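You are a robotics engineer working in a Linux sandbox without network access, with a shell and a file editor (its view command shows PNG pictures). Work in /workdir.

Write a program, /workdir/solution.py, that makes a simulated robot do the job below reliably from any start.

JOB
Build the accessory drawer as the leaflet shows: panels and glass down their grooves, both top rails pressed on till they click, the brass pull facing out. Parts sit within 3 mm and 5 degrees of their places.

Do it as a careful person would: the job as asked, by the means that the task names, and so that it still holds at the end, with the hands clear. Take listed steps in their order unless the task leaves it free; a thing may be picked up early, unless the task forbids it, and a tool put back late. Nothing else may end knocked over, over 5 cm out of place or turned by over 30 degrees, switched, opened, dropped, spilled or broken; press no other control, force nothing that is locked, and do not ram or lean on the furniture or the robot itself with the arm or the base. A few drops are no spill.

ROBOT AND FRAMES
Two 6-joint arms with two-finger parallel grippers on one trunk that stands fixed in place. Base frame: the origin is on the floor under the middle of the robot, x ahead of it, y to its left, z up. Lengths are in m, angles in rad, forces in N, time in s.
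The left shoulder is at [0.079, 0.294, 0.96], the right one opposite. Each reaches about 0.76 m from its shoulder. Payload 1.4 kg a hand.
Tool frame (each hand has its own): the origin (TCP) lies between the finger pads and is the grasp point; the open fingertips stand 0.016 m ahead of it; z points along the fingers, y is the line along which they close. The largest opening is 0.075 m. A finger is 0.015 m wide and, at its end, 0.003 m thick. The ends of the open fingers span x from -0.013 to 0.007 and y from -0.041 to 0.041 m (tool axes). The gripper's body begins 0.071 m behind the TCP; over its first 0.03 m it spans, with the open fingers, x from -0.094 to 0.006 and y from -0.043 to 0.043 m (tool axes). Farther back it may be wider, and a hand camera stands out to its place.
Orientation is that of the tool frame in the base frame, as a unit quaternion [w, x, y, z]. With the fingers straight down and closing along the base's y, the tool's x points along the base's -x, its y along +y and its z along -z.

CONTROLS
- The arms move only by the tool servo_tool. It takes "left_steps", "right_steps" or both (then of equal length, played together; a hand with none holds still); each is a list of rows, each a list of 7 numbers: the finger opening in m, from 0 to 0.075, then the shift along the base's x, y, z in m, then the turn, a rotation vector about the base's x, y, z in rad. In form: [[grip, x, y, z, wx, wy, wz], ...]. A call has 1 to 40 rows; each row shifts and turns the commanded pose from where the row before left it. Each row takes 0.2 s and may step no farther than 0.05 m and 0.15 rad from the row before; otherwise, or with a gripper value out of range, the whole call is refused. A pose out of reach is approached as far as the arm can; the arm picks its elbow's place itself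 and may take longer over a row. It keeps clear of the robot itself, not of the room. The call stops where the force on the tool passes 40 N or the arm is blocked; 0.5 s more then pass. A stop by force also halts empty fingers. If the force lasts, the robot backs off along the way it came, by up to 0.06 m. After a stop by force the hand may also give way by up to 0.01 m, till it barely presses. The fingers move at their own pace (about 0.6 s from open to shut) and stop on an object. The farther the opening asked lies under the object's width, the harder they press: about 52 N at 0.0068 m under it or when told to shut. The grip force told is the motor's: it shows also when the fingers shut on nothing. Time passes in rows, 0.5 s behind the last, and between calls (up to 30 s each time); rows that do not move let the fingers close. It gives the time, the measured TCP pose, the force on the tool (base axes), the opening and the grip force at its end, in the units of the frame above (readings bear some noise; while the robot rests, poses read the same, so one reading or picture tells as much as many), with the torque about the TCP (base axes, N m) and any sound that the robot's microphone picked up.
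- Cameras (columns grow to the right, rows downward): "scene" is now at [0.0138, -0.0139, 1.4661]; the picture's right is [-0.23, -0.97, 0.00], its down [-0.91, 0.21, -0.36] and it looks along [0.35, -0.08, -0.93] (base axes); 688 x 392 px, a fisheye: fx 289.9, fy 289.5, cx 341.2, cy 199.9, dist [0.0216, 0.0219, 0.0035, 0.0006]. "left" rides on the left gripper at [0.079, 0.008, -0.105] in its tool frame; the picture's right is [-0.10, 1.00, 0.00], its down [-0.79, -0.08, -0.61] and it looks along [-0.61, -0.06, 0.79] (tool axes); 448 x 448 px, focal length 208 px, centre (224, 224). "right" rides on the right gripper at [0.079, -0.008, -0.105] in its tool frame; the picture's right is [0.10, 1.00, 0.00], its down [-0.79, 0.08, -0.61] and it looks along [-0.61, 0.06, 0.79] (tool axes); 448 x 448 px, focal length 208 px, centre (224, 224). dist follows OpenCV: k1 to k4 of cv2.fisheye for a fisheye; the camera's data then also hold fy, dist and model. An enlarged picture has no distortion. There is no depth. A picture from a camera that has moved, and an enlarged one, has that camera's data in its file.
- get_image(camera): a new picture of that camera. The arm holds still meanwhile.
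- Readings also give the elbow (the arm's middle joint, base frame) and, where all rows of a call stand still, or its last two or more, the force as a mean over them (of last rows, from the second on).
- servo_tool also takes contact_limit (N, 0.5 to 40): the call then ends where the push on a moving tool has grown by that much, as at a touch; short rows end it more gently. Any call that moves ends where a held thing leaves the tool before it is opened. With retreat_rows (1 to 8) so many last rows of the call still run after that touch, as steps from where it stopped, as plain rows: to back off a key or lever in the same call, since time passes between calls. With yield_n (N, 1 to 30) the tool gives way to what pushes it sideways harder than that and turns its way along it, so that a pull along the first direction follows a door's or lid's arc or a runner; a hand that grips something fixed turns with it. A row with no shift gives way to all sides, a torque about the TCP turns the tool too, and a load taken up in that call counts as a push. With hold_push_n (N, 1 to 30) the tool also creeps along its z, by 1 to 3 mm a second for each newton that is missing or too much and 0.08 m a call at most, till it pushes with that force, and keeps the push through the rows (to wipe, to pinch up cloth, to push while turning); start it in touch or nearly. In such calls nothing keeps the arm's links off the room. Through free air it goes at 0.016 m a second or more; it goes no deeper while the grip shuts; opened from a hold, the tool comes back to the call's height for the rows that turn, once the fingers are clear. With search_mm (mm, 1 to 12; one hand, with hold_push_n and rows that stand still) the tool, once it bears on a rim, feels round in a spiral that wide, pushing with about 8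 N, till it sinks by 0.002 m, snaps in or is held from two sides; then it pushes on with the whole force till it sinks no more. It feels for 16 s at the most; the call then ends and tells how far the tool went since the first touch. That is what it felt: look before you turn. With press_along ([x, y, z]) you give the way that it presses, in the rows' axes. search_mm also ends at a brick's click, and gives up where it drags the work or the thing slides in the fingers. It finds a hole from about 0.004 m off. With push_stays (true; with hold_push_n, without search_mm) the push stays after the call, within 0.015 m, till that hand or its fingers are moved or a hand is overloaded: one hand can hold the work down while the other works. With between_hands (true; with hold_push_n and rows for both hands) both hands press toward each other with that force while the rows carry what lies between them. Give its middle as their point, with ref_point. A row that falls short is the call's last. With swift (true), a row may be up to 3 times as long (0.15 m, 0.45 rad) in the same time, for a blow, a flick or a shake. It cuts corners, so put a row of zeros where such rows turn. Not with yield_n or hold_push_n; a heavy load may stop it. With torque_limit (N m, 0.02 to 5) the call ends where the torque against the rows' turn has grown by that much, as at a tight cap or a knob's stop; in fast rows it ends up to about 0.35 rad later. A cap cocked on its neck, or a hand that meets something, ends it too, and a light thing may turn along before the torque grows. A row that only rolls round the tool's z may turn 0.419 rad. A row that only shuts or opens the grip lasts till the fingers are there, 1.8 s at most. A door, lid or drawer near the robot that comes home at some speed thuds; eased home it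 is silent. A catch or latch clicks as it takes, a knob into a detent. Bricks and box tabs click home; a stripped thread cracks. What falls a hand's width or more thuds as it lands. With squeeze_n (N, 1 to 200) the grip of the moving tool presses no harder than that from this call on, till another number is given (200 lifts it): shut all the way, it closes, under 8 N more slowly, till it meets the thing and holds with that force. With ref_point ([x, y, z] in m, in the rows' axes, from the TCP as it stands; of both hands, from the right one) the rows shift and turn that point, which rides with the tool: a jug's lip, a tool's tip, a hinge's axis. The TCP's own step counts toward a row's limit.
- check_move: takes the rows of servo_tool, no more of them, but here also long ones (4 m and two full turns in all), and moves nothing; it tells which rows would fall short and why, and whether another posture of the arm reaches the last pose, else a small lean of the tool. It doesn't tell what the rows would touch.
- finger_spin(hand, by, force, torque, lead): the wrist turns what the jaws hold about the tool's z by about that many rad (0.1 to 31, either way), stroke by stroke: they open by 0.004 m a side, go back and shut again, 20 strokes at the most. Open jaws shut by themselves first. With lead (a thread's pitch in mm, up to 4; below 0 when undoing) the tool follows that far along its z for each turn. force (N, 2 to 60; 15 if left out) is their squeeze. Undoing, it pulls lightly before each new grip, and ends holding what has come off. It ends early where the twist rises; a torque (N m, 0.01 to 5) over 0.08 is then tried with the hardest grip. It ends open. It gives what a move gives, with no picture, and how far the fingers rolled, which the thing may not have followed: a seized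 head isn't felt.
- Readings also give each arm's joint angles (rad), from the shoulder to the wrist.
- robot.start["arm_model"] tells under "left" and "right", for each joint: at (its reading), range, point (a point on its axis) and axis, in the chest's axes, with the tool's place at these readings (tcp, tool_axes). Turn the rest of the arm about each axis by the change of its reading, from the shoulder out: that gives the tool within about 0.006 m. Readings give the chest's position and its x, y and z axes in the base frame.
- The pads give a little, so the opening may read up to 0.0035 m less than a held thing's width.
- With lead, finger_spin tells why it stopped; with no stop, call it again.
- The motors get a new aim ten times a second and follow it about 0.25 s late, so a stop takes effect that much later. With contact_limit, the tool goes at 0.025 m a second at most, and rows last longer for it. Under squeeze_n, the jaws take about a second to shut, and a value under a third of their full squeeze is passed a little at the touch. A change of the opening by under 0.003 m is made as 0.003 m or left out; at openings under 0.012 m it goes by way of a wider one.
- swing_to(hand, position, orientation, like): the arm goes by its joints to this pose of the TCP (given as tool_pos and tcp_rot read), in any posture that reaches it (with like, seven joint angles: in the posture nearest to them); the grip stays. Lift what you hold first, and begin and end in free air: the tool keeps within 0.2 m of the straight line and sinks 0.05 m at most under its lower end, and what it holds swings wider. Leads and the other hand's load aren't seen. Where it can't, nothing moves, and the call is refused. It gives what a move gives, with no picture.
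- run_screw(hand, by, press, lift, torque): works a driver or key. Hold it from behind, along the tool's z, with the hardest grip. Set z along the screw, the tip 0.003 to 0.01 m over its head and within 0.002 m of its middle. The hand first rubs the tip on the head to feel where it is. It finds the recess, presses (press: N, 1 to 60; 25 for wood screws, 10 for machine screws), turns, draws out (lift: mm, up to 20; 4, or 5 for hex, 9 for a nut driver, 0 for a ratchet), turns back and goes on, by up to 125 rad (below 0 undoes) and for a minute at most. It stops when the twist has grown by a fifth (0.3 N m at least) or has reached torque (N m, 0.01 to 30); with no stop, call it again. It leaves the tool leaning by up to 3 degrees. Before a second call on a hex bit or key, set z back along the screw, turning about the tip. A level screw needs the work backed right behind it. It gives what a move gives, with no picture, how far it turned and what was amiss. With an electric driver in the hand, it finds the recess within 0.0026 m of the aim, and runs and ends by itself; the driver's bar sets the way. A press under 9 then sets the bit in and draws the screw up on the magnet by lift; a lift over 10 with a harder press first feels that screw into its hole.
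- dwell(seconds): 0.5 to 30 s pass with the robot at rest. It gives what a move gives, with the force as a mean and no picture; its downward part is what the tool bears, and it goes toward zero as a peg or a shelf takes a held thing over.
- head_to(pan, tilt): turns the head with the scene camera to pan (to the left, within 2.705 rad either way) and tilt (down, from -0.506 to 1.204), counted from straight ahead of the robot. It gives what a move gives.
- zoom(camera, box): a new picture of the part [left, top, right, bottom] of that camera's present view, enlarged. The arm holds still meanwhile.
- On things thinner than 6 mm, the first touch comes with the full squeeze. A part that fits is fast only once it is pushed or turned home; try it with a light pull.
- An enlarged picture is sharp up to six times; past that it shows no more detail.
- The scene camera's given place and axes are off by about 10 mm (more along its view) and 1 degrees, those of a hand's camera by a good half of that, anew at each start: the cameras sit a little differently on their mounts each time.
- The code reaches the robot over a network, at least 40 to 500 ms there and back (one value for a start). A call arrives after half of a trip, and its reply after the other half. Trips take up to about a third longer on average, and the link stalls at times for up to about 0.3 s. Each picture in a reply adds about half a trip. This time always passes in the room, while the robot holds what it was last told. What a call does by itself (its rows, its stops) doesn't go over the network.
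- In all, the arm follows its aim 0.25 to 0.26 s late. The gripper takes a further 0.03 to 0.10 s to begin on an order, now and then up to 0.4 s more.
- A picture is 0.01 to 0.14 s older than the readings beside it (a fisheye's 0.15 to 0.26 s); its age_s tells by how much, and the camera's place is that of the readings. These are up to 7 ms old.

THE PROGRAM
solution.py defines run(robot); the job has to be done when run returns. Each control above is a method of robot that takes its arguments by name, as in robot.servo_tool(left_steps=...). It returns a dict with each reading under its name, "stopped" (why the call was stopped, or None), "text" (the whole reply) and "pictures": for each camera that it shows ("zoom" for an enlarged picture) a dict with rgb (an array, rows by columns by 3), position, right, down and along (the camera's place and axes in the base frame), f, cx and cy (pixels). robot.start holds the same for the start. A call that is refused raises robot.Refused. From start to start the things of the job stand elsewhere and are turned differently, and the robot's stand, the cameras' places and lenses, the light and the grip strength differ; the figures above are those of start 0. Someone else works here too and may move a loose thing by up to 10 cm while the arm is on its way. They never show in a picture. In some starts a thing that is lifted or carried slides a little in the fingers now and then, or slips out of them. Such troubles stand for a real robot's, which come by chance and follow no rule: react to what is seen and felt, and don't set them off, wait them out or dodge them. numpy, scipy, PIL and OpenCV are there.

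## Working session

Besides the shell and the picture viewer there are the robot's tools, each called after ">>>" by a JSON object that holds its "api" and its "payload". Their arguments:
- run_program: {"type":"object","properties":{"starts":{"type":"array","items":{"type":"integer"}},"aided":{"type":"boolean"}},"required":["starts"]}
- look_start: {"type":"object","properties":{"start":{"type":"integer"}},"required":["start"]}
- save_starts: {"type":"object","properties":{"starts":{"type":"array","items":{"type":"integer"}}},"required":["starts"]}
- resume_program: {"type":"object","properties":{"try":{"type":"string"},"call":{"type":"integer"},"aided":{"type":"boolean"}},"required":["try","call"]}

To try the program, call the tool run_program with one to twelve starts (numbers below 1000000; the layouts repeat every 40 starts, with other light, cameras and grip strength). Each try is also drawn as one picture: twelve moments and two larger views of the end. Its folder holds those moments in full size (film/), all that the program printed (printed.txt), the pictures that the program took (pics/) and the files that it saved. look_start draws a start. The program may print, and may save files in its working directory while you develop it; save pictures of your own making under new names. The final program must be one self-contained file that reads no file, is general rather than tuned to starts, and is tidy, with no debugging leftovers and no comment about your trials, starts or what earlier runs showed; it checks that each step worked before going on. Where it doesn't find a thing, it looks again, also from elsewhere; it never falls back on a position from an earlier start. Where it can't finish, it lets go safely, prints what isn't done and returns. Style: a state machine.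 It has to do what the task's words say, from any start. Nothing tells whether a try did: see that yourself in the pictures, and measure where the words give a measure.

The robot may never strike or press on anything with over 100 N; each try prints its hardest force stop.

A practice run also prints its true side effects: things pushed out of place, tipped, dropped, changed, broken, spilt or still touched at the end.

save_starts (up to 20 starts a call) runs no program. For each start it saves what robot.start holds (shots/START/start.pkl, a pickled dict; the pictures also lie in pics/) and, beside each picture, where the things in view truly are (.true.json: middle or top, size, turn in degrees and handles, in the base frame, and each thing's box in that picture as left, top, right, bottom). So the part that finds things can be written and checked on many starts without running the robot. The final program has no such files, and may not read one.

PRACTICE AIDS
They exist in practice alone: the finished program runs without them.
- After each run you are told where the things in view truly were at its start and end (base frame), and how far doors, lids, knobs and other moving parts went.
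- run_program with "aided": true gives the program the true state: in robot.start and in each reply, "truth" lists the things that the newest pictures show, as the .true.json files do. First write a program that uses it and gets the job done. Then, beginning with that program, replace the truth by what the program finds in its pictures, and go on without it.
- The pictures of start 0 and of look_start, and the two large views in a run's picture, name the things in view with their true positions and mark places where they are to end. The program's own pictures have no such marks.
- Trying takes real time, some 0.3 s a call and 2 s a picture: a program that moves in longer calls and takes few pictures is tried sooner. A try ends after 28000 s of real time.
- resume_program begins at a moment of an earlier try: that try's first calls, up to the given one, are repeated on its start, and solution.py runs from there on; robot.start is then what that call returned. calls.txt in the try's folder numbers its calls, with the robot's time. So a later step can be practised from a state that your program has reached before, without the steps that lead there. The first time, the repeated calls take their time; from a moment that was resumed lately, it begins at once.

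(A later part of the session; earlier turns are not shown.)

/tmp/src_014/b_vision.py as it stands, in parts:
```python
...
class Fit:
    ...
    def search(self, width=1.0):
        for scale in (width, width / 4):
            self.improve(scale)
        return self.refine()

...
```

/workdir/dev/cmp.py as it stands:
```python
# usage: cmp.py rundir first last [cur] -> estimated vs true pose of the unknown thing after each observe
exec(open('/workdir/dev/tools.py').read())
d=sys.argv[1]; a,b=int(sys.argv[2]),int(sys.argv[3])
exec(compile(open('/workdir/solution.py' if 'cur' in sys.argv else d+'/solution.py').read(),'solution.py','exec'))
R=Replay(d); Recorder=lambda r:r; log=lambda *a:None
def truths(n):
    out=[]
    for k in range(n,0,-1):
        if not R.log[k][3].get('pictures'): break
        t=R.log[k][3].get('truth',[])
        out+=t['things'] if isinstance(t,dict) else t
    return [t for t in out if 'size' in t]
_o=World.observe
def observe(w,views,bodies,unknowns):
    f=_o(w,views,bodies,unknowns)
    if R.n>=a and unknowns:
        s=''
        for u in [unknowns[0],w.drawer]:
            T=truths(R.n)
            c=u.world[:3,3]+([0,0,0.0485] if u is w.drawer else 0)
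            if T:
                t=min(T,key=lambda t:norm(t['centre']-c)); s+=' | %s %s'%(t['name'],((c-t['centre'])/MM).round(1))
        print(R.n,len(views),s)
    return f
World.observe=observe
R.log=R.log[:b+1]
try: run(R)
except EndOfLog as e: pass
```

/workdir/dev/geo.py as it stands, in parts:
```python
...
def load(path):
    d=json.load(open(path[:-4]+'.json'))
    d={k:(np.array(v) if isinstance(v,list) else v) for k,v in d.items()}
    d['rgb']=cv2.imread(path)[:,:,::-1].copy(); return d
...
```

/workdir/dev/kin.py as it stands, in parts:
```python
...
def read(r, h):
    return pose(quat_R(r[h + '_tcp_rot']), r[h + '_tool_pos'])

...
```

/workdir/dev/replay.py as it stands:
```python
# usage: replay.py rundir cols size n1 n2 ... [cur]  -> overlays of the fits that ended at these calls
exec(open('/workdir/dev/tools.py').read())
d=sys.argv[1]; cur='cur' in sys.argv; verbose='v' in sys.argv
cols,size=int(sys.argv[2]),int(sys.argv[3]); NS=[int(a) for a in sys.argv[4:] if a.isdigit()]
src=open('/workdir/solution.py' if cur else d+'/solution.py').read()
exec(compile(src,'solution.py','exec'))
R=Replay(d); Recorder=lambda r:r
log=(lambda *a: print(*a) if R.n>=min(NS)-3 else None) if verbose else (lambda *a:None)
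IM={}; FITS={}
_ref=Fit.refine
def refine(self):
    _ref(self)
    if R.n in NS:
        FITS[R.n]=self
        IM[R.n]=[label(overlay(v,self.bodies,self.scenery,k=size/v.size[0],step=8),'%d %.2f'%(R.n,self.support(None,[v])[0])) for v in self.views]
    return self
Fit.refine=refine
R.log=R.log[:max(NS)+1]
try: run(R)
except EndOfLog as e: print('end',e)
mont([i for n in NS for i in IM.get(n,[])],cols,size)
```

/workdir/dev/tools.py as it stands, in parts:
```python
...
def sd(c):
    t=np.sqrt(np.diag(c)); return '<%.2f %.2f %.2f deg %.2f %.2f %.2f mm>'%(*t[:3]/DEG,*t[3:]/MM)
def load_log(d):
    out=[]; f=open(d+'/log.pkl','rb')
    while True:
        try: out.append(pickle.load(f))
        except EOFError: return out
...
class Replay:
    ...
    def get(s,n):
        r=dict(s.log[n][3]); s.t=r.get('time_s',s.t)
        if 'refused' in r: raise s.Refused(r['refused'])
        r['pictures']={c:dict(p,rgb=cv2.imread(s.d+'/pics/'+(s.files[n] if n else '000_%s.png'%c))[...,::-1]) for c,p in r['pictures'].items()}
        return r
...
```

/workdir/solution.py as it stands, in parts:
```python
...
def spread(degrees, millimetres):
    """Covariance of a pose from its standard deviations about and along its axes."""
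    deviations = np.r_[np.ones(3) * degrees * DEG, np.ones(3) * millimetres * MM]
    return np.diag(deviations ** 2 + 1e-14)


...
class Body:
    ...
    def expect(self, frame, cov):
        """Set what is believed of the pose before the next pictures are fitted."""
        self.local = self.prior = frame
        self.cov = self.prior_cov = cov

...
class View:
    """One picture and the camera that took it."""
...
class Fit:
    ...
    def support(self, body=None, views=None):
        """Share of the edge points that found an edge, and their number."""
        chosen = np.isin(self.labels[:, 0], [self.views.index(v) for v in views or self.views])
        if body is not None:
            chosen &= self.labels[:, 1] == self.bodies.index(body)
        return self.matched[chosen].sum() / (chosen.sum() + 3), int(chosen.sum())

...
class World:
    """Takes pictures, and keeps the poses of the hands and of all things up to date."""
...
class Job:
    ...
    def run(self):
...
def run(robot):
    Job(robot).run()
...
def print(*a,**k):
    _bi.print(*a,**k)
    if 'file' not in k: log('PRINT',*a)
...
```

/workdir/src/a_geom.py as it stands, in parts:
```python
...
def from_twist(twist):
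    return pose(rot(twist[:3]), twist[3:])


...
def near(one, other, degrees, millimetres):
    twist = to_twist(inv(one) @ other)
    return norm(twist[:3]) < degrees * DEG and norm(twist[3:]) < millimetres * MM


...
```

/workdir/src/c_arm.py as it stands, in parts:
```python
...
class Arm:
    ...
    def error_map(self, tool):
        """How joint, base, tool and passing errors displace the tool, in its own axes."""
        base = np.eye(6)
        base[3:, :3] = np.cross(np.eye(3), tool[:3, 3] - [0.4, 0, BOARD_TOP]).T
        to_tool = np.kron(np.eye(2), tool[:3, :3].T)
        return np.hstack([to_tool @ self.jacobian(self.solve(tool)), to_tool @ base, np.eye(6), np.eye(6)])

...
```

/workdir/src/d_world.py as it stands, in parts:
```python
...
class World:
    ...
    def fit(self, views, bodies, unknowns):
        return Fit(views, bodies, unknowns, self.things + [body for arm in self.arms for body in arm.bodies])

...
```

View /workdir/runs/015_start7/film.png

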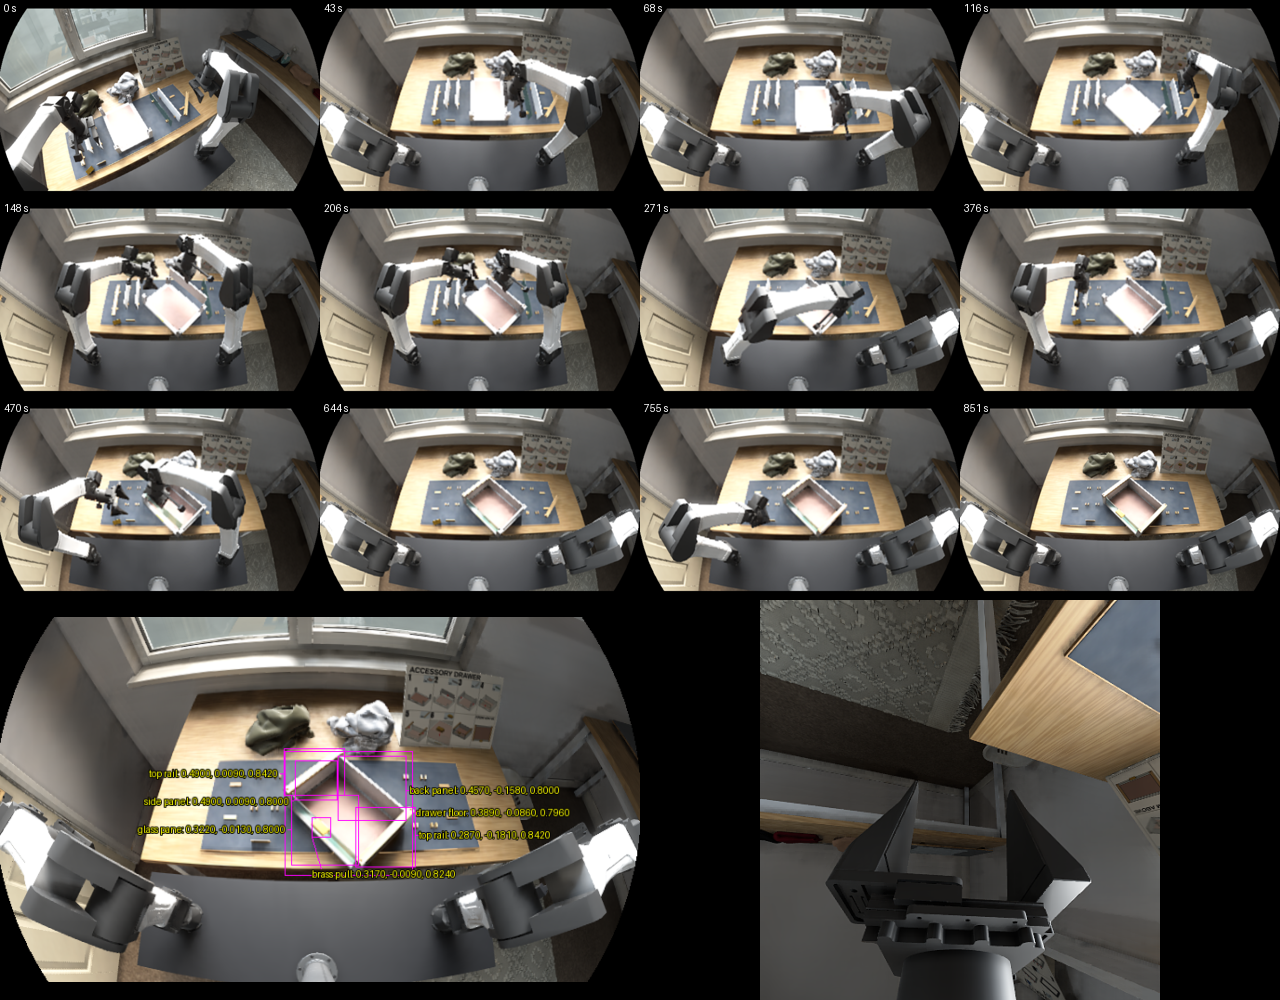

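```bash
cd /workdir
sed -n '44,58p;85,100p' runs/015_start7/dbg.txt | cut -c1-190; python3 dev/replay.py runs/015_start7 3 480 61 64 66 71 >/dev/null
```

```text
   55 best brass pull [0.68] (293.5 237.9 755.9 | y-68.5 p0.7 r17.5)
55 102s PLAN
TASK back panel right to drawer floor take (-1.9 0.0 22.6 | y180.0 p7.0 r180.0) goal (0.0 99.0 51.6 | y180.0 p0.0 r0.0) ()
55 102s APPROACH
   57 obs r[-1.05 -4.73 1.52 deg -3.0 -8.7 -0.5 mm] board 0.71 floor 0.79 panel 0.94 d[0.25 -0.00 -0.03 deg -0.1 0.9 0.0 mm]
57 116s DESCEND
   59 obs r[-1.07 -4.73 1.59 deg -2.3 -8.7 -0.4 mm] board 0.71 floor 0.65 panel 0.94 d[0.03 -0.00 0.01 deg -0.0 -0.2 0.0 mm]
   61 obs r[-0.90 -4.81 1.48 deg -2.2 -7.2 -1.9 mm] board 0.83 floor 0.57 panel 0.94 d[-0.17 -0.00 -0.00 deg -0.0 -0.3 -0.0 mm]
61 122s GRASP
   grip 0.0074
62 125s LIFT
   64 obs r[-1.05 -4.91 1.50 deg -2.9 -7.6 -0.5 mm] board 0.75 floor 0.66 panel 0.73 d[0.78 -0.23 0.01 deg 0.0 -1.8 -0.1 mm]
64 127s CARRY
   66 obs r[0.24 -5.08 1.33 deg -1.8 -1.6 0.9 mm] board 0.49 floor 0.91 panel 0.68 d[-3.29 1.19 0.29 deg 0.0 -2.0 -0.3 mm]
66 133s WATCH
   89 obs l[0.59 0.17 2.89 deg -0.4 7.3 3.4 mm] board 0.70 floor 0.89 
89 173s ALIGN
   92 obs l[0.48 0.20 2.90 deg -0.7 7.2 3.4 mm] floor 0.89/0.89/0.93 panel 0.39/0.14/0.43 d[0.54 -0.19 -0.71 deg -0.5 1.4 0.5 mm]
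   93 obs r[0.54 -4.90 0.89 deg -1.8 -1.3 0.9 mm] board 0.50 floor 0.91 panel 0.39 d[0.60 -1.08 0.46 deg 0.0 -0.7 -0.9 mm]
   94 obs l[0.50 0.19 2.90 deg -0.7 7.3 3.5 mm] board 0.75 floor 0.91 
   97 obs l[0.55 0.18 2.96 deg -0.8 7.5 3.6 mm] floor 0.92/0.90/0.90 panel 0.94/0.94/0.97 d[2.00 0.74 -0.13 deg 0.8 3.1 -9.1 mm]
      OFF [-1.4  7.8 87.5 -1.5  7.2 89.4] roll 2.6 lead [0. 0. 0.] inhand [-0.55 -0.24 -0.18 deg -0.7 -0.2 -19.1 mm]
   101 obs l[0.55 0.21 2.74 deg -0.8 7.7 3.4 mm] floor 0.81/0.93/0.96 panel 0.95/0.91/0.98 d[0.10 -0.09 -0.05 deg -0.2 0.2 -0.2 mm]
      OFF [-0.3  0.3 81.4 -0.3 -0.5 81.9] roll 0.6 lead [-1.  1. -1.] inhand [-0.45 -0.32 -0.23 deg -0.9 -0.1 -19.3 mm]
   105 obs l[0.56 0.20 2.72 deg -0.9 7.6 3.4 mm] floor 0.84/0.95/0.96 panel 0.95/0.88/0.98 d[-0.03 -0.01 -0.24 deg -0.1 -1.1 -0.2 mm]
      OFF [-0.4 -0.8 75.9 -0.4 -1.4 75.1] roll -0.1 lead [-0.  1.  0.] inhand [-0.48 -0.33 -0.47 deg -1.0 -1.2 -19.5 mm]
   109 obs l[0.56 0.20 2.73 deg -0.9 7.6 3.4 mm] floor 0.93/0.96/0.97 panel 0.94/0.89/0.98 d[-0.02 -0.02 0.09 deg 0.0 -0.1 0.5 mm]
      OFF [ 0.2  0.7 74.8  0.2  1.7 74.4] roll 0.1 lead [ 0. -0.  3.] inhand [-0.50 -0.36 -0.38 deg -0.9 -1.3 -18.9 mm]
   113 obs l[0.57 0.21 2.73 deg -1.0 7.5 3.4 mm] floor 0.92/0.95/0.96 panel 0.96/0.92/0.98 d[0.10 0.07 0.07 deg -0.1 0.2 -0.9 mm]
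      OFF [ 0.7  0.  75.9  0.7  0.8 76.4] roll -0.2 lead [ 0. -1.  2.] inhand [-0.40 -0.29 -0.31 deg -1.1 -1.1 -19.8 mm]
113 196s ENTER
```

View /tmp/a.png

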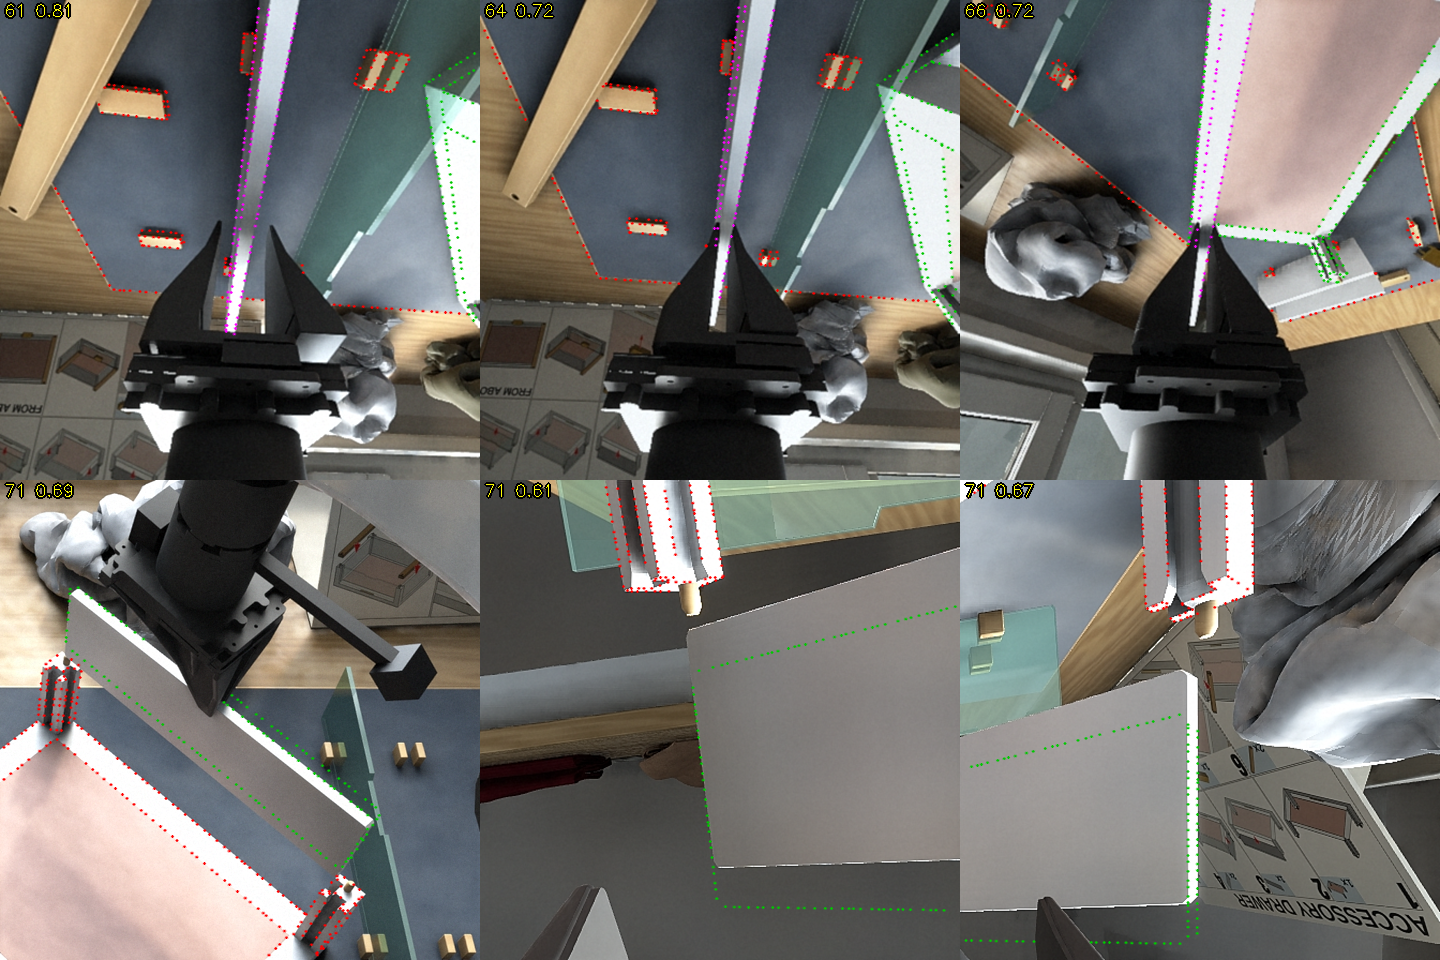

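```bash
cd /workdir && sed -n '/ALIGN/,/PRINT enter/p' runs/015_start3/dbg.txt | head -44 | cut -c1-180; python3 dev/cmp.py runs/015_start3 0 60 | cut -c1-120
```

```text
35 48s ALIGN
   38 obs l[-0.70 3.50 1.36 deg 5.9 5.3 8.4 mm] floor 0.93/0.32/0.43 panel 0.27/0.40/0.64 d[-0.64 -0.48 -0.58 deg 0.5 1.8 4.8 mm]
   39 obs r[0.78 -2.14 -1.75 deg 9.8 -10.2 -8.8 mm] board 0.64 floor 0.92 panel 0.69 d[0.67 0.65 0.65 deg -0.0 -1.7 -4.6 mm]
   40 obs l[-0.65 3.50 1.37 deg 5.7 5.5 8.6 mm] board 0.50 floor 0.47 
   43 obs l[-0.66 3.51 1.34 deg 5.7 5.5 8.8 mm] floor 0.93/0.35/0.41 panel 0.60/0.48/0.68 d[0.57 -1.27 -2.03 deg -2.9 1.0 3.4 mm]
      OFF [-12.1  -0.6 105.7 -12.3 -10.3 103.4] roll -2.8 lead [1. 0. 2.] inhand [-2.47 1.33 -1.31 deg -2.5 0.3 1.7 mm]
   47 obs l[-0.59 3.52 1.34 deg 5.8 5.4 9.1 mm] floor 0.92/0.36/0.62 panel 0.61/0.46/0.52 d[0.00 -0.02 -0.10 deg 0.0 0.6 0.9 mm]
      OFF [ 0.9 -0.6 84.3  0.9 -0.3 85.7] roll -0.2 lead [ 1. -0. -1.] inhand [-2.47 1.30 -1.40 deg -2.4 0.9 2.6 mm]
   51 obs l[-0.57 3.53 1.32 deg 5.7 5.6 9.2 mm] floor 0.91/0.39/0.64 panel 0.59/0.54/0.49 d[0.38 0.06 -0.01 deg -0.6 -0.3 0.2 mm]
      OFF [ 0.2  1.2 78.6  0.2  0.7 78.6] roll 0.2 lead [ 2. -1. -3.] inhand [-2.09 1.36 -1.41 deg -3.0 0.6 2.8 mm]
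   55 obs l[-0.54 3.52 1.32 deg 5.7 5.7 9.4 mm] floor 0.91/0.40/0.70 panel 0.59/0.57/0.48 d[0.10 0.01 -0.04 deg 0.4 0.4 -0.3 mm]
      OFF [ 0.1  1.3 78.6  0.1  0.5 78.1] roll 0.2 lead [ 2. -1. -5.] inhand [-1.99 1.37 -1.46 deg -2.6 1.0 2.5 mm]
   59 obs l[-0.51 3.50 1.34 deg 5.8 5.9 9.7 mm] floor 0.91/0.37/0.73 panel 0.90/0.67/0.48 d[0.93 0.01 -0.02 deg 0.4 0.7 0.3 mm]
      OFF [ 0.6  2.5 78.3  0.6  2.1 78.5] roll 1.0 lead [ 3. -1. -6.] inhand [-1.05 1.37 -1.49 deg -2.1 1.7 2.7 mm]
   63 obs l[-0.53 3.47 1.26 deg 5.8 6.0 9.9 mm] floor 0.91/0.38/0.75 panel 0.90/0.64/0.43 d[0.34 0.15 -0.07 deg 0.5 0.2 -0.2 mm]
      OFF [ 0.5  2.7 78.5  0.4  2.2 77.6] roll 0.8 lead [ 5. -1. -8.] inhand [-0.72 1.52 -1.56 deg -1.6 1.9 2.5 mm]
   67 obs l[-0.49 3.46 1.23 deg 5.8 6.2 10.0 mm] floor 0.91/0.37/0.76 panel 0.91/0.67/0.43 d[0.15 0.12 -0.07 deg 0.3 0.2 -0.3 mm]
      OFF [ 0.   1.5 78.2  0.   1.1 75.6] roll 0.3 lead [ 5. -1. -9.] inhand [-0.56 1.64 -1.63 deg -1.3 2.1 2.2 mm]
   71 obs l[-0.35 3.41 1.16 deg 5.9 6.9 10.6 mm] floor 0.91/0.39/0.77 panel 0.93/0.80/0.56 d[-0.04 -0.33 0.79 deg -0.2 0.9 0.8 mm]
      OFF [-0.4  0.3 76.8 -0.4  3.7 76.8] roll 0.0 lead [ 6. -1. -9.] inhand [-0.60 1.31 -0.84 deg -1.4 3.0 3.0 mm]
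   75 obs l[-0.28 3.42 1.13 deg 5.8 7.2 10.9 mm] floor 0.91/0.38/0.76 panel 0.93/0.81/0.59 d[-0.04 0.00 0.02 deg -0.1 0.1 -0.1 mm]
      OFF [-0.4 -0.2 76.8 -0.4  1.9 76.8] roll 0.1 lead [ 7. -1. -5.] inhand [-0.63 1.32 -0.82 deg -1.6 3.0 2.8 mm]
   79 obs l[-0.23 3.41 1.10 deg 5.8 7.4 11.0 mm] floor 0.90/0.39/0.75 panel 0.94/0.82/0.55 d[-0.34 0.04 0.07 deg -0.2 -0.6 -0.0 mm]
      OFF [-0.2 -1.6 76.9 -0.2 -0.8 76.7] roll -0.3 lead [ 7. -1. -5.] inhand [-0.97 1.36 -0.75 deg -1.8 2.5 2.8 mm]
79 66s ENTER
   83 obs l[-0.19 3.40 1.21 deg 5.9 7.5 11.4 mm] floor 0.89/0.39/0.77 panel 0.84/0.67/0.92 d[0.01 0.45 0.08 deg 1.6 -0.3 0.0 mm]
      OFF [ 1.5 -2.5 76.3  1.5 -2.  74.7] roll -0.9 lead [  6.  -1. -17.] inhand [-0.96 1.81 -0.68 deg -0.2 2.1 2.8 mm]
85 72s ALIGN
   88 obs l[-0.16 3.39 1.26 deg 6.1 7.6 11.6 mm] floor 0.93/0.35/0.78 panel 0.78/0.67/0.91 d[0.27 -0.02 -0.06 deg -1.1 -0.3 -0.7 mm]
      OFF [ 1.6 -1.3 80.4  1.5 -0.5 78.9] roll -0.8 lead [ 2. -1.  0.] inhand [-0.70 1.79 -0.74 deg -1.3 1.8 2.2 mm]
   92 obs l[-0.14 3.37 1.32 deg 6.3 7.7 11.9 mm] floor 0.90/0.39/0.79 panel 0.85/0.66/0.93 d[0.40 -0.02 0.10 deg 1.3 0.3 -0.2 mm]
      OFF [ 2.5  0.  76.6  2.5  1.1 76.7] roll 0.3 lead [ 2. -2.  0.] inhand [-0.29 1.77 -0.64 deg 0.0 2.2 1.9 mm]
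   96 obs l[-0.12 3.36 1.38 deg 6.4 7.8 12.1 mm] floor 0.90/0.37/0.81 panel 0.87/0.67/0.92 d[-0.30 0.07 0.05 deg 0.1 -0.2 0.2 mm]
      OFF [ 1.2 -0.6 75.8  1.2  0.6 75.6] roll 0.0 lead [ 2. -3.  1.] inhand [-0.59 1.84 -0.59 deg 0.1 2.0 2.1 mm]
96 76s ENTER
   100 obs l[-0.12 3.37 1.46 deg 6.5 7.9 12.3 mm] floor 0.89/0.37/0.82 panel 0.86/0.66/0.92 d[-0.05 0.22 0.02 deg -0.7 -0.5 0.2 mm]
      OFF [ 0.4 -1.2 75.3  0.4 -0.4 74.4] roll -0.6 lead [  2.  -3. -11.] inhand [-0.64 2.06 -0.57 deg -0.6 1.5 2.3 mm]
102 81s ALIGN
   105 obs l[-0.11 3.37 1.53 deg 6.5 7.9 12.5 mm] floor 0.89/0.37/0.83 panel 0.83/0.69/0.91 d[-0.11 0.05 -0.35 deg -2.1 -0.2 -0.6 mm]
      OFF [-0.1  1.4 78.7 -0.2  2.3 77.5] roll -0.6 lead [ 3. -1.  2.] inhand [-0.75 2.11 -0.92 deg -2.7 1.3 1.8 mm]
   109 obs l[-0.12 3.34 1.54 deg 6.6 8.0 12.8 mm] floor 0.92/0.38/0.82 panel 0.74/0.61/0.93 d[0.04 0.07 0.20 deg 0.7 -0.6 -0.0 mm]
      OFF [ 0.1 -1.8 79.1  0.1 -0.6 77.6] roll -0.3 lead [ 2. -1. -0.] inhand [-0.71 2.18 -0.72 deg -2.0 0.7 1.7 mm]
   113 obs l[-0.07 3.33 1.56 deg 6.7 8.1 12.9 mm] floor 0.90/0.39/0.82 panel 0.85/0.66/0.93 d[-0.02 0.14 0.24 deg 0.6 0.3 -0.5 mm]
      OFF [ 1.9 -0.4 75.2  1.9 -0.3 75.4] roll 0.3 lead [ 2. -2.  1.] inhand [-0.72 2.32 -0.48 deg -1.3 1.0 1.2 mm]
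24 1  | back panel [ 12.1 -12.2  -0.3] | drawer floor [ 10.4 -12.6   0.5]
26 1  | back panel [ 12.1 -12.3  -0.3] | drawer floor [ 10.4 -12.6   0.5]
28 1  | back panel [ 12.1 -12.8  -0.4] | drawer floor [ 10.4 -12.6   0.5]
31 1  | back panel [ 11.9 -12.7  -0.7] | drawer floor [ 10.4 -12.6   0.5]
33 1  | back panel [ 9.4 -9.6  0.8] | drawer floor [ 10.4 -12.6   0.5]
38 3  | back panel [  5.8 -10.    3.2] | drawer floor [ 10.9 -12.7   0.5]
39 1  | back panel [  9.9 -10.4  -0.3] | drawer floor [ 10.9 -12.7   0.5]
43 3  | back panel [  8.7 -13.2   3.1] | drawer floor [ 11.  -12.8   0.5]
47 3  | back panel [  8.1 -12.7   3.6] | drawer floor [ 10.8 -12.8   0.5]
51 3  | back panel [  8.2 -12.2   4.2] | drawer floor [ 11.  -12.8   0.5]
55 3  | back panel [  8.3 -12.2   3.9] | drawer floor [ 11.  -12.9   0.5]
59 3  | back panel [  7.3 -11.8   4. ] | drawer floor [ 11.  -12.9   0.5]
```

```bash
cd /workdir && sed -n '1,36p' runs/015_start3/dbg.txt | cut -c1-170; python3 dev/replay.py runs/015_start3 3 480 24 33 35 38 >/dev/null
```

```text
0 0s WAKE
4 8s SURVEY
   8 best drawer floor [0.92 0.92 0.59] (435.3 -153.6 748.0 | y-90.3 p-0.0 r0.0)
   9 best back panel [0.99 0.99 0.99] (434.4 -433.7 783.6 | y-0.5 p-0.2 r-0.3)
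   10 best first side panel [0.97 0.97 0.84] (466.5 61.0 783.6 | y-0.3 p-0.0 r-0.1)
   11 best second side panel [0.98 0.97 0.97] (466.4 125.6 783.7 | y-0.2 p-0.1 r-0.1)
   12 best glass pane [0.94 0.94 0.87] (434.6 -368.7 783.6 | y-0.5 p-0.2 r-0.5)
   16 best drawer floor [0.86 0.81] (435.5 -153.6 748.0 | y-90.3 p-0.0 r0.0)
16 10s LOOK_ROUND
   19 best drawer floor [0.94] (435.4 -153.6 748.0 | y-90.3 p-0.0 r0.0)
   19 best back panel [0.98] (434.3 -433.8 783.6 | y-0.5 p-0.2 r-0.3)
   19 best first side panel [0.95] (466.2 60.9 783.6 | y-0.3 p-0.0 r-0.1)
   19 best second side panel [0.95] (466.8 125.7 783.7 | y-0.3 p-0.1 r-0.1)
   19 best glass pane [0.9] (434.5 -368.7 783.6 | y-0.5 p-0.2 r-0.5)
   20 best first top rail [0.98 0.98 0.98] (399.9 -580.1 753.1 | y151.9 p0.6 r0.9)
   21 best second top rail [0.83 0.83 0.75] (434.9 274.0 753.4 | y34.0 p3.7 r0.6)
   22 best brass pull [0.74 0.71 0.55] (279.7 -213.0 755.9 | y-46.6 p0.9 r15.6)
22 10s PLAN
TASK back panel right to drawer floor take (-7.5 0.0 22.9 | y180.0 p28.0 r180.0) goal (0.0 99.0 51.6 | y180.0 p0.0 r0.0) ()
22 10s APPROACH
   24 obs r[-1.80 -2.61 -1.13 deg -10.2 -13.1 0.7 mm] board 0.89 floor 0.78 panel 0.94 d[0.00 0.00 -0.06 deg -0.2 0.6 0.0 mm]
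24 28s DESCEND
   26 obs r[-2.07 -2.18 -1.03 deg -11.4 -13.6 1.1 mm] board 0.84 floor 0.90 panel 0.93 d[-0.01 -0.00 0.07 deg -0.0 -0.1 0.0 mm]
   28 obs r[-2.31 -2.25 -1.32 deg -11.2 -12.9 1.9 mm] board 0.88 floor 0.74 panel 0.96 d[0.14 -0.01 0.14 deg -0.0 -0.5 -0.0 mm]
28 33s GRASP
   grip 0.0075
29 35s LIFT
   31 obs r[-2.22 -2.26 -1.21 deg -11.0 -13.2 2.0 mm] board 0.89 floor 0.82 panel 0.98 d[-0.55 -0.25 -0.45 deg -0.0 0.2 -0.4 mm]
31 36s CARRY
   33 obs r[0.69 -1.89 -1.75 deg 10.0 -8.1 -7.7 mm] board 0.63 floor 0.91 panel 0.72 d[-2.48 2.58 1.10 deg 0.0 -1.0 -1.0 mm]
33 42s WATCH
   lookout (359.1 6.5 931.7 | y135.0 p63.0 r180.0)
   35 obs l[-0.61 3.45 1.35 deg 5.8 5.4 8.1 mm] board 0.51 floor 0.49 
35 48s ALIGN
   38 obs l[-0.70 3.50 1.36 deg 5.9 5.3 8.4 mm] floor 0.93/0.32/0.43 panel 0.27/0.40/0.64 d[-0.64 -0.48 -0.58 deg 0.5 1.8 4.8 mm]
   39 obs r[0.78 -2.14 -1.75 deg 9.8 -10.2 -8.8 mm] board 0.64 floor 0.92 panel 0.69 d[0.67 0.65 0.65 deg -0.0 -1.7 -4.6 mm]
```

View /tmp/a.png

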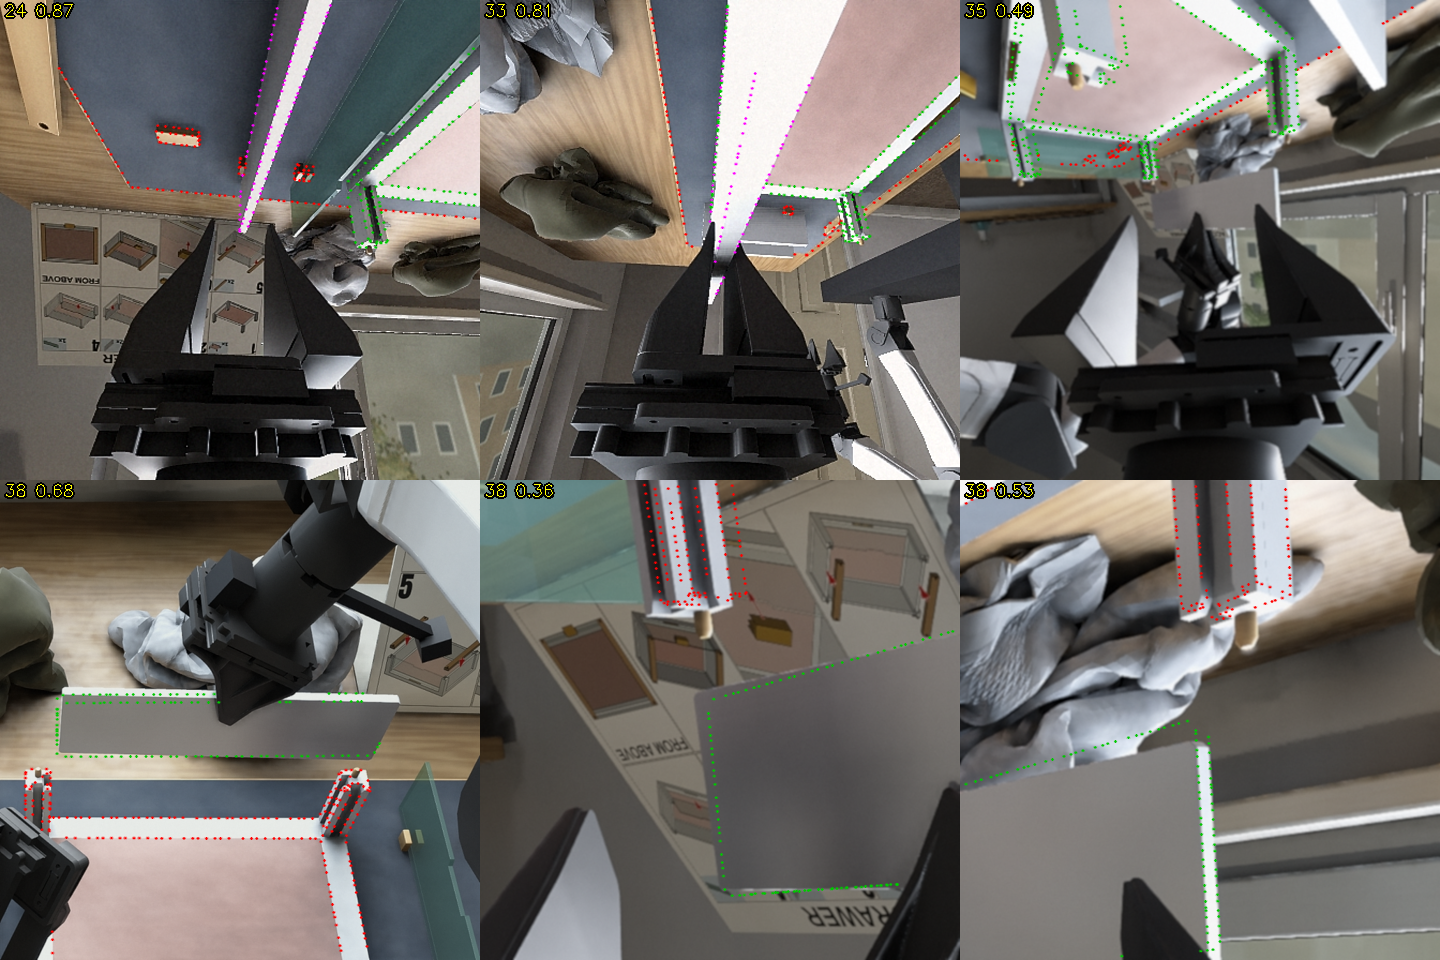

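```bash
cd /workdir && cat > dev/cases.py <<'E'
# usage: cases.py out rundir... -> pickles (world copy, pictures, bodies, unknowns) after each observe
exec(open('/workdir/dev/tools.py').read())
import copy
OUT=[]
for d in sys.argv[2:]:
    exec(compile(open(d+'/solution.py').read(),'solution.py','exec'))
    R=Replay(d); Recorder=lambda r:r; log=lambda *a:None
    def snap(w):
        B=[w.head,w.board,w.drawer]+w.parts+[b for a in w.arms for b in a.bodies]
        return B,dict(local=[b.local for b in B],parent=[None if b.parent is None else B.index(b.parent) for b in B],found=[p.found for p in w.parts],done=[p.done for p in w.parts],
             tool=[a.tool for a in w.arms],load=[a.load and B.index(a.load) for a in w.arms],prior=[b.prior for b in B],prior_cov=[b.prior_cov for b in B])
    def observe(w,*a,_o=World.observe,**k):
        f=_o(w,*a,**k); B,S=snap(w)
        ns=[n for n in range(R.n,0,-1) if n in R.files][:len(f.views)][::-1]
        OUT.append(dict(S,d=d,ns=ns,cams=[B.index(v.camera) for v in f.views],bodies=[B.index(b) for b in f.bodies],unknowns=[B.index(b) for b in f.unknowns],
             sup=[[f.support(b,[v]) for v in f.views] for b in f.bodies],total=f.support()[0]))
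        return f
    World.observe=observe
    try: run(R)
    except EndOfLog as e: pass
    print(d,R.n,len(R.log),len(OUT),flush=True)
pickle.dump(OUT,open(sys.argv[1],'wb'))
E
cat >> dev/tools.py <<'E'
_RP={}
def load_case(c):
    R=_RP.setdefault(c['d'],None) or Replay(c['d']); _RP[c['d']]=R
    if not hasattr(R,'w') or not isinstance(R.__dict__.get('w'),World): R.w=World(R)
    w=R.w; B=[w.head,w.board,w.drawer]+w.parts+[b for a in w.arms for b in a.bodies]
    for b,l,p in zip(B,c['local'],c['parent']): b.expect(l,spread(0,0)); b.parent=None if p is None else B[p]
    for p,f,dn in zip(w.parts,c['found'],c['done']): p.found=f; p.done=dn
    for a,t,l in zip(w.arms,c['tool'],c['load']): a.tool=t; a.load=B[l] if l else None
    views=[View(list(R.get(n)['pictures'].values())[0],B[k]) for n,k in zip(c['ns'],c['cams'])]
    return w,B,views
E
export OMP_NUM_THREADS=1 OPENBLAS_NUM_THREADS=1
(time python3 dev/cases.py /tmp/c1.pkl runs/015_start5 runs/015_start7) > /tmp/c1.log 2>&1 &
(time python3 dev/cases.py /tmp/c2.pkl runs/015_start1 runs/015_start3) > /tmp/c2.log 2>&1; wait; grep -h 'runs/\|real' /tmp/c1.log /tmp/c2.log; sed -n '/TASK brass pull/,$p' runs/015_start1/dbg.txt | head -34 | cut -c1-170
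```

```text
runs/015_start5 408 409 107
runs/015_start7 510 511 232
real	1m28.909s
runs/015_start1 467 468 112
runs/015_start3 688 689 284
real	1m58.368s
TASK brass pull right to drawer floor take (0.0 -0.0 13.5 | y-0.0 p0.0 r180.0) goal (0.0 -105.9 75.8 | y0.0 p0.0 r0.0) ()
356 507s APPROACH
   358 obs r[-0.61 -2.47 0.52 deg 3.2 7.7 0.3 mm] board 0.94 floor 0.74 
   359 best brass pull [0.6  0.6  0.59] (240.4 -67.0 757.3 | y-115.2 p0.1 r1.0)
359 515s DESCEND
   361 obs r[-0.70 -2.51 0.67 deg 3.0 7.3 0.4 mm] board 0.93 floor 0.00 pull 0.59 d[0.42 -0.07 -0.12 deg -0.1 0.1 0.0 mm]
   363 obs r[-0.82 -2.51 0.66 deg 3.0 7.5 0.3 mm] board 0.95 floor 0.00 pull 0.61 d[0.70 -0.06 -0.03 deg -0.1 0.0 -0.1 mm]
363 521s GRASP
   grip 0.0173
PRINT grasp: the fingers did not shut squarely on the brass pull
364 523s RECOVER
   grip 0.0402
366 527s LOOK_ROUND
   370 best drawer floor [0.92] (433.6 -39.3 748.0 | y-115.8 p0.0 r0.0)
   370 best brass pull [0.72] (239.6 -66.1 756.9 | y-115.2 p0.1 r2.7)
370 533s PLAN
TASK brass pull right to drawer floor take (1.9 -0.0 14.1 | y-0.0 p7.0 r180.0) goal (0.0 -105.9 75.8 | y0.0 p0.0 r0.0) ()
370 533s APPROACH
   372 obs r[-0.56 -2.38 0.39 deg 2.9 8.8 -1.4 mm] board 0.72 floor 0.80 
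   373 best brass pull [0.59 0.58 0.58] (239.6 -66.5 756.5 | y-115.4 p-0.0 r2.9)
373 541s DESCEND
   375 obs r[-0.62 -2.38 0.45 deg 2.9 8.3 -1.5 mm] board 0.94 floor 0.50 pull 0.54 d[0.28 0.01 -0.02 deg 0.1 0.1 -0.1 mm]
   377 obs r[-0.66 -2.41 0.43 deg 3.1 8.0 -1.0 mm] board 0.95 floor 0.00 pull 0.54 d[0.09 -0.09 -0.03 deg -0.1 -0.1 0.1 mm]
377 547s GRASP
   grip 0.0173
PRINT grasp: the fingers did not shut squarely on the brass pull
378 549s RECOVER
   grip 0.0402
381 554s LOOK_ROUND
   385 best drawer floor [0.92] (433.6 -39.3 748.0 | y-115.8 p0.0 r0.0)
   385 best brass pull [0.72] (240.6 -66.6 756.8 | y-116.1 p0.2 r3.0)
385 560s PLAN
TASK brass pull right to drawer floor take (1.9 -0.0 14.1 | y-0.0 p7.0 r180.0) goal (0.0 -105.9 75.8 | y0.0 p0.0 r0.0) ()
385 560s APPROACH
```

```bash
cd /workdir && cat > dev/track.py <<'E'
# usage: track.py rundir name -> true pose changes of a thing
exec(open('/workdir/dev/tools.py').read())
last=None
for n,name,a,r in load_log(sys.argv[1]):
    T=r.get('truth',[]); T=T['things'] if isinstance(T,dict) else T
    T=[t for t in T if sys.argv[2] in t['name'] and 'size' in t]
    s=[(t['centre'],t['yaw'],t.get('tilt')) for t in T]
    if s and not (last and all(x in last for x in s)): print(n,s); last=s
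E
python3 dev/track.py runs/015_start1 pull; grep -n 'best brass\|TASK' runs/015_start1/dbg.txt | head -20 | cut -c1-150; python3 dev/replay.py runs/015_start1 3 400 359 363 >/dev/null; cp /tmp/a.png /tmp/b.png
```

```text
0 [([0.256, -0.067, 0.755], -118.0, 34)]
33 [([0.256, -0.067, 0.754], -118.0, 34)]
34 [([0.256, -0.067, 0.754], -118.0, 35)]
36 [([0.256, -0.067, 0.754], -117.0, 35)]
185 [([0.256, -0.067, 0.754], -116.0, 35)]
186 [([0.255, -0.067, 0.754], -116.0, 35)]
190 [([0.255, -0.067, 0.754], -116.0, 36)]
207 [([0.255, -0.066, 0.754], -116.0, 36)]
208 [([0.247, -0.062, 0.752], -115.0, 90)]
364 [([0.245, -0.061, 0.753], -115.0, 92)]
365 [([0.245, -0.061, 0.752], -115.0, 90)]
378 [([0.245, -0.062, 0.753], -117.0, 94)]
379 [([0.245, -0.062, 0.753], -116.0, 94)]
380 [([0.246, -0.062, 0.752], -117.0, 90)]
393 [([0.245, -0.061, 0.753], -116.0, 93)]
395 [([0.246, -0.062, 0.752], -116.0, 90)]
417 [([0.243, -0.06, 0.753], -117.0, 92)]
419 [([0.243, -0.06, 0.752], -117.0, 90)]
432 [([0.242, -0.06, 0.753], -117.0, 93)]
434 [([0.243, -0.06, 0.752], -117.0, 90)]
449 [([0.245, -0.061, 0.752], -117.0, 90)]
464 [([0.242, -0.06, 0.753], -117.0, 93)]
465 [([0.243, -0.06, 0.752], -117.0, 90)]
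17:   22 best brass pull [0.69 0.66 0.64] (248.4 -70.6 755.1 | y59.2 p-1.4 r6.1)
19:TASK drawer floor left to board take (-139.0 -99.0 76.0 | y180.0 p0.0 r180.0) goal (0.0 0.0 0.0 | y-27.9 p0.0 r0.0) (10,)
43:   51 best brass pull [0.71] (247.9 -70.3 754.8 | y60.4 p-1.5 r5.4)
45:TASK back panel right to drawer floor take (-20.7 0.0 23.1 | y180.0 p21.0 r180.0) goal (0.0 99.0 51.6 | y180.0 p0.0 r0.0) ()
95:   114 best brass pull [0.75] (247.9 -70.2 754.6 | y60.8 p-1.7 r5.0)
97:TASK first side panel left to drawer floor take (-9.2 0.0 22.5 | y180.0 p35.0 r180.0) goal (139.0 0.0 51.6 | y90.0 p0.0 r0.0) ()
136:   157 best brass pull [0.73] (247.8 -70.2 754.5 | y61.2 p-1.7 r4.7)
138:TASK second side panel left to drawer floor take (-3.9 0.0 23.0 | y180.0 p14.0 r180.0) goal (-139.0 0.0 51.6 | y90.0 p0.0 r0.0) ()
176:   200 best brass pull [0.74] (247.6 -70.2 754.2 | y61.5 p-1.8 r4.6)
178:TASK glass pane right to drawer floor take (-1.9 0.0 22.6 | y180.0 p7.0 r180.0) goal (0.0 -99.0 51.6 | y180.0 p0.0 r0.0) ()
215:   243 best brass pull [0.6] (247.2 -69.4 754.1 | y62.8 p-1.7 r4.7)
216:   244 best brass pull [0.72 0.72 0.7 ] (240.3 -66.6 757.3 | y-115.1 p0.5 r-0.4)
218:TASK first top rail right to drawer floor take (0.0 -0.0 11.8 | y-0.0 p0.0 r180.0) goal (139.0 0.0 94.0 | y-90.0 p0.0 r0.0) ()
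264:   298 best brass pull [0.75] (240.5 -66.4 757.3 | y-115.0 p0.6 r-0.5)
266:TASK second top rail left to drawer floor take (-3.9 0.0 12.8 | y180.0 p14.0 r180.0) goal (-139.0 0.0 94.0 | y90.0 p0.0 r0.0) ()
312:   356 best brass pull [0.72] (240.5 -66.5 757.3 | y-115.0 p0.7 r-0.4)
314:TASK brass pull right to drawer floor take (0.0 -0.0 13.5 | y-0.0 p0.0 r180.0) goal (0.0 -105.9 75.8 | y0.0 p0.0 r0.0) ()
317:   359 best brass pull [0.6  0.6  0.59] (240.4 -67.0 757.3 | y-115.2 p0.1 r1.0)
328:   370 best brass pull [0.72] (239.6 -66.1 756.9 | y-115.2 p0.1 r2.7)
330:TASK brass pull right to drawer floor take (1.9 -0.0 14.1 | y-0.0 p7.0 r180.0) goal (0.0 -105.9 75.8 | y0.0 p0.0 r0.0) ()
```

View /tmp/b.png

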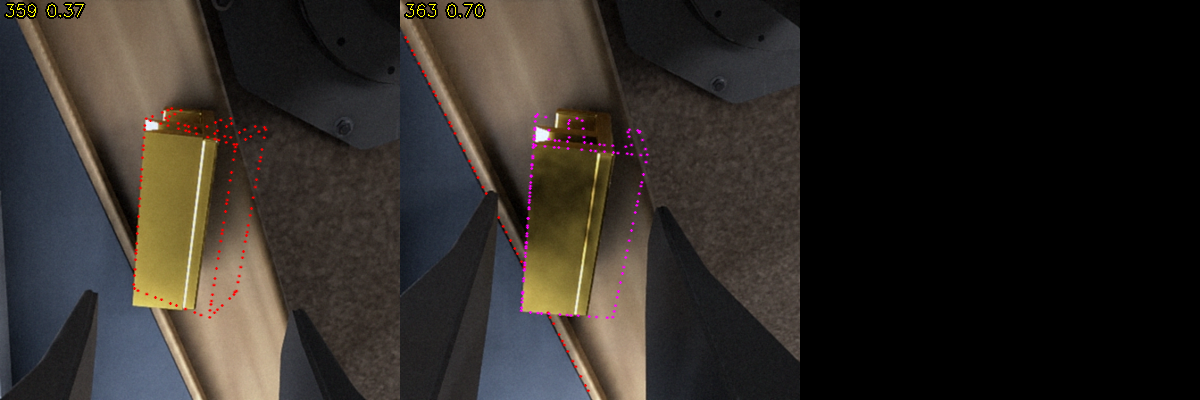

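```bash
cd /workdir
cp /tmp/c1.pkl dev/c1.pkl; cp /tmp/c2.pkl dev/c2.pkl; sed -n '200,212p' runs/015_start1/calls.txt | cut -c1-80; grep -n '^20[0-9] ' runs/015_start1/dbg.txt
cat > dev/bench.py <<'E'
exec(open('/workdir/dev/tools.py').read())
C=[c for f in ('c1','c2') for c in pickle.load(open('dev/%s.pkl'%f,'rb'))]
C=[c for c in C if len(c['ns'])==1 and c['total']>0.78 and (len(c['bodies'])==2 or c['ns'][0]%3==0) and 9 not in c['bodies']]
exec(sys.argv[1] if len(sys.argv)>1 else '')
rng=np.random.default_rng(1); res=[]; t=time.time()
for c in C:
    w,B,views=load_case(c)
    arm=[a for a in w.arms if a.camera is views[0].camera][0]
    E=arm.error_map(arm.tool); cov=E@arm.error_cov@E.T; ref=arm.hand.local
    for k in range(4):
        arm.hand.expect(ref@from_twist(1.2*np.linalg.cholesky(cov)@rng.normal(size=6)),cov)
        f=w.fit(views,[w.board,w.drawer],[arm.hand]).search()
        res.append((near(ref,arm.hand.local,0.7,3),f.support()[0],c['ns'][0]))
res=np.array(res); bad=res[res[:,0]==0]
print(len(res),'fail',len(bad),'%.2fs'%((time.time()-t)/len(res)),np.sort(bad[:,1]).round(2),sd(cov))
E
export OMP_NUM_THREADS=1 OPENBLAS_NUM_THREADS=1; python3 dev/bench.py
```

```text
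200 291.2 s zoom
201 296.0 s servo_tool
202 296.3 s get_image
203 298.8 s servo_tool
204 299.1 s get_image
205 301.5 s servo_tool
206 301.8 s get_image
207 303.5 s servo_tool
208 305.5 s servo_tool
209 305.8 s get_image
210 310.7 s servo_tool
211 311.1 s get_image
212 317.6 s servo_tool
177:200 290s PLAN
179:200 290s APPROACH
181:202 296s DESCEND
184:206 302s GRASP
186:207 304s LIFT
188:209 306s CARRY
336 fail 183 0.06s [0.18 0.21 0.24 0.25 0.25 0.28 0.28 0.29 0.29 0.3  0.3  0.31 0.31 0.32 0.32 0.34 0.35 0.36 0.36 0.37 0.37 0.37 0.38 0.38 0.4  0.41 0.41 0.42 0.43 0.43 0.43 0.43 0.44
 0.44 0.45 0.45 0.45 0.45 0.45 0.45 0.45 0.46 0.46 0.46 0.47 0.47 0.47 0.47 0.47 0.48 0.48 0.48 0.49 0.49 0.49 0.49 0.49 0.5  0.5  0.5  0.5  0.5  0.5  0.5  0.5  0.51
 0.51 0.51 0.51 0.52 0.52 0.52 0.52 0.52 0.52 0.52 0.52 0.53 0.53 0.53 0.54 0.54 0.54 0.54 0.54 0.54 0.55 0.55 0.55 0.55 0.55 0.56 0.56 0.56 0.56 0.56 0.57 0.57 0.58
 0.58 0.58 0.58 0.58 0.58 0.58 0.59 0.59 0.6  0.6  0.6  0.61 0.61 0.63 0.63 0.63 0.63 0.63 0.63 0.64 0.64 0.64 0.64 0.64 0.64 0.64 0.65 0.66 0.67 0.67 0.67 0.68 0.68
 0.68 0.69 0.69 0.69 0.69 0.69 0.7  0.71 0.72 0.72 0.73 0.74 0.74 0.74 0.74 0.75 0.75 0.75 0.75 0.75 0.76 0.76 0.76 0.76 0.76 0.77 0.78 0.78 0.79 0.79 0.79 0.79 0.79
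 0.8  0.8  0.8  0.8  0.81 0.81 0.82 0.82 0.84 0.84 0.85 0.86 0.88 0.88 0.89 0.9  0.9  0.94] <2.34 2.31 2.76 deg 10.00 10.42 5.60 mm>
```

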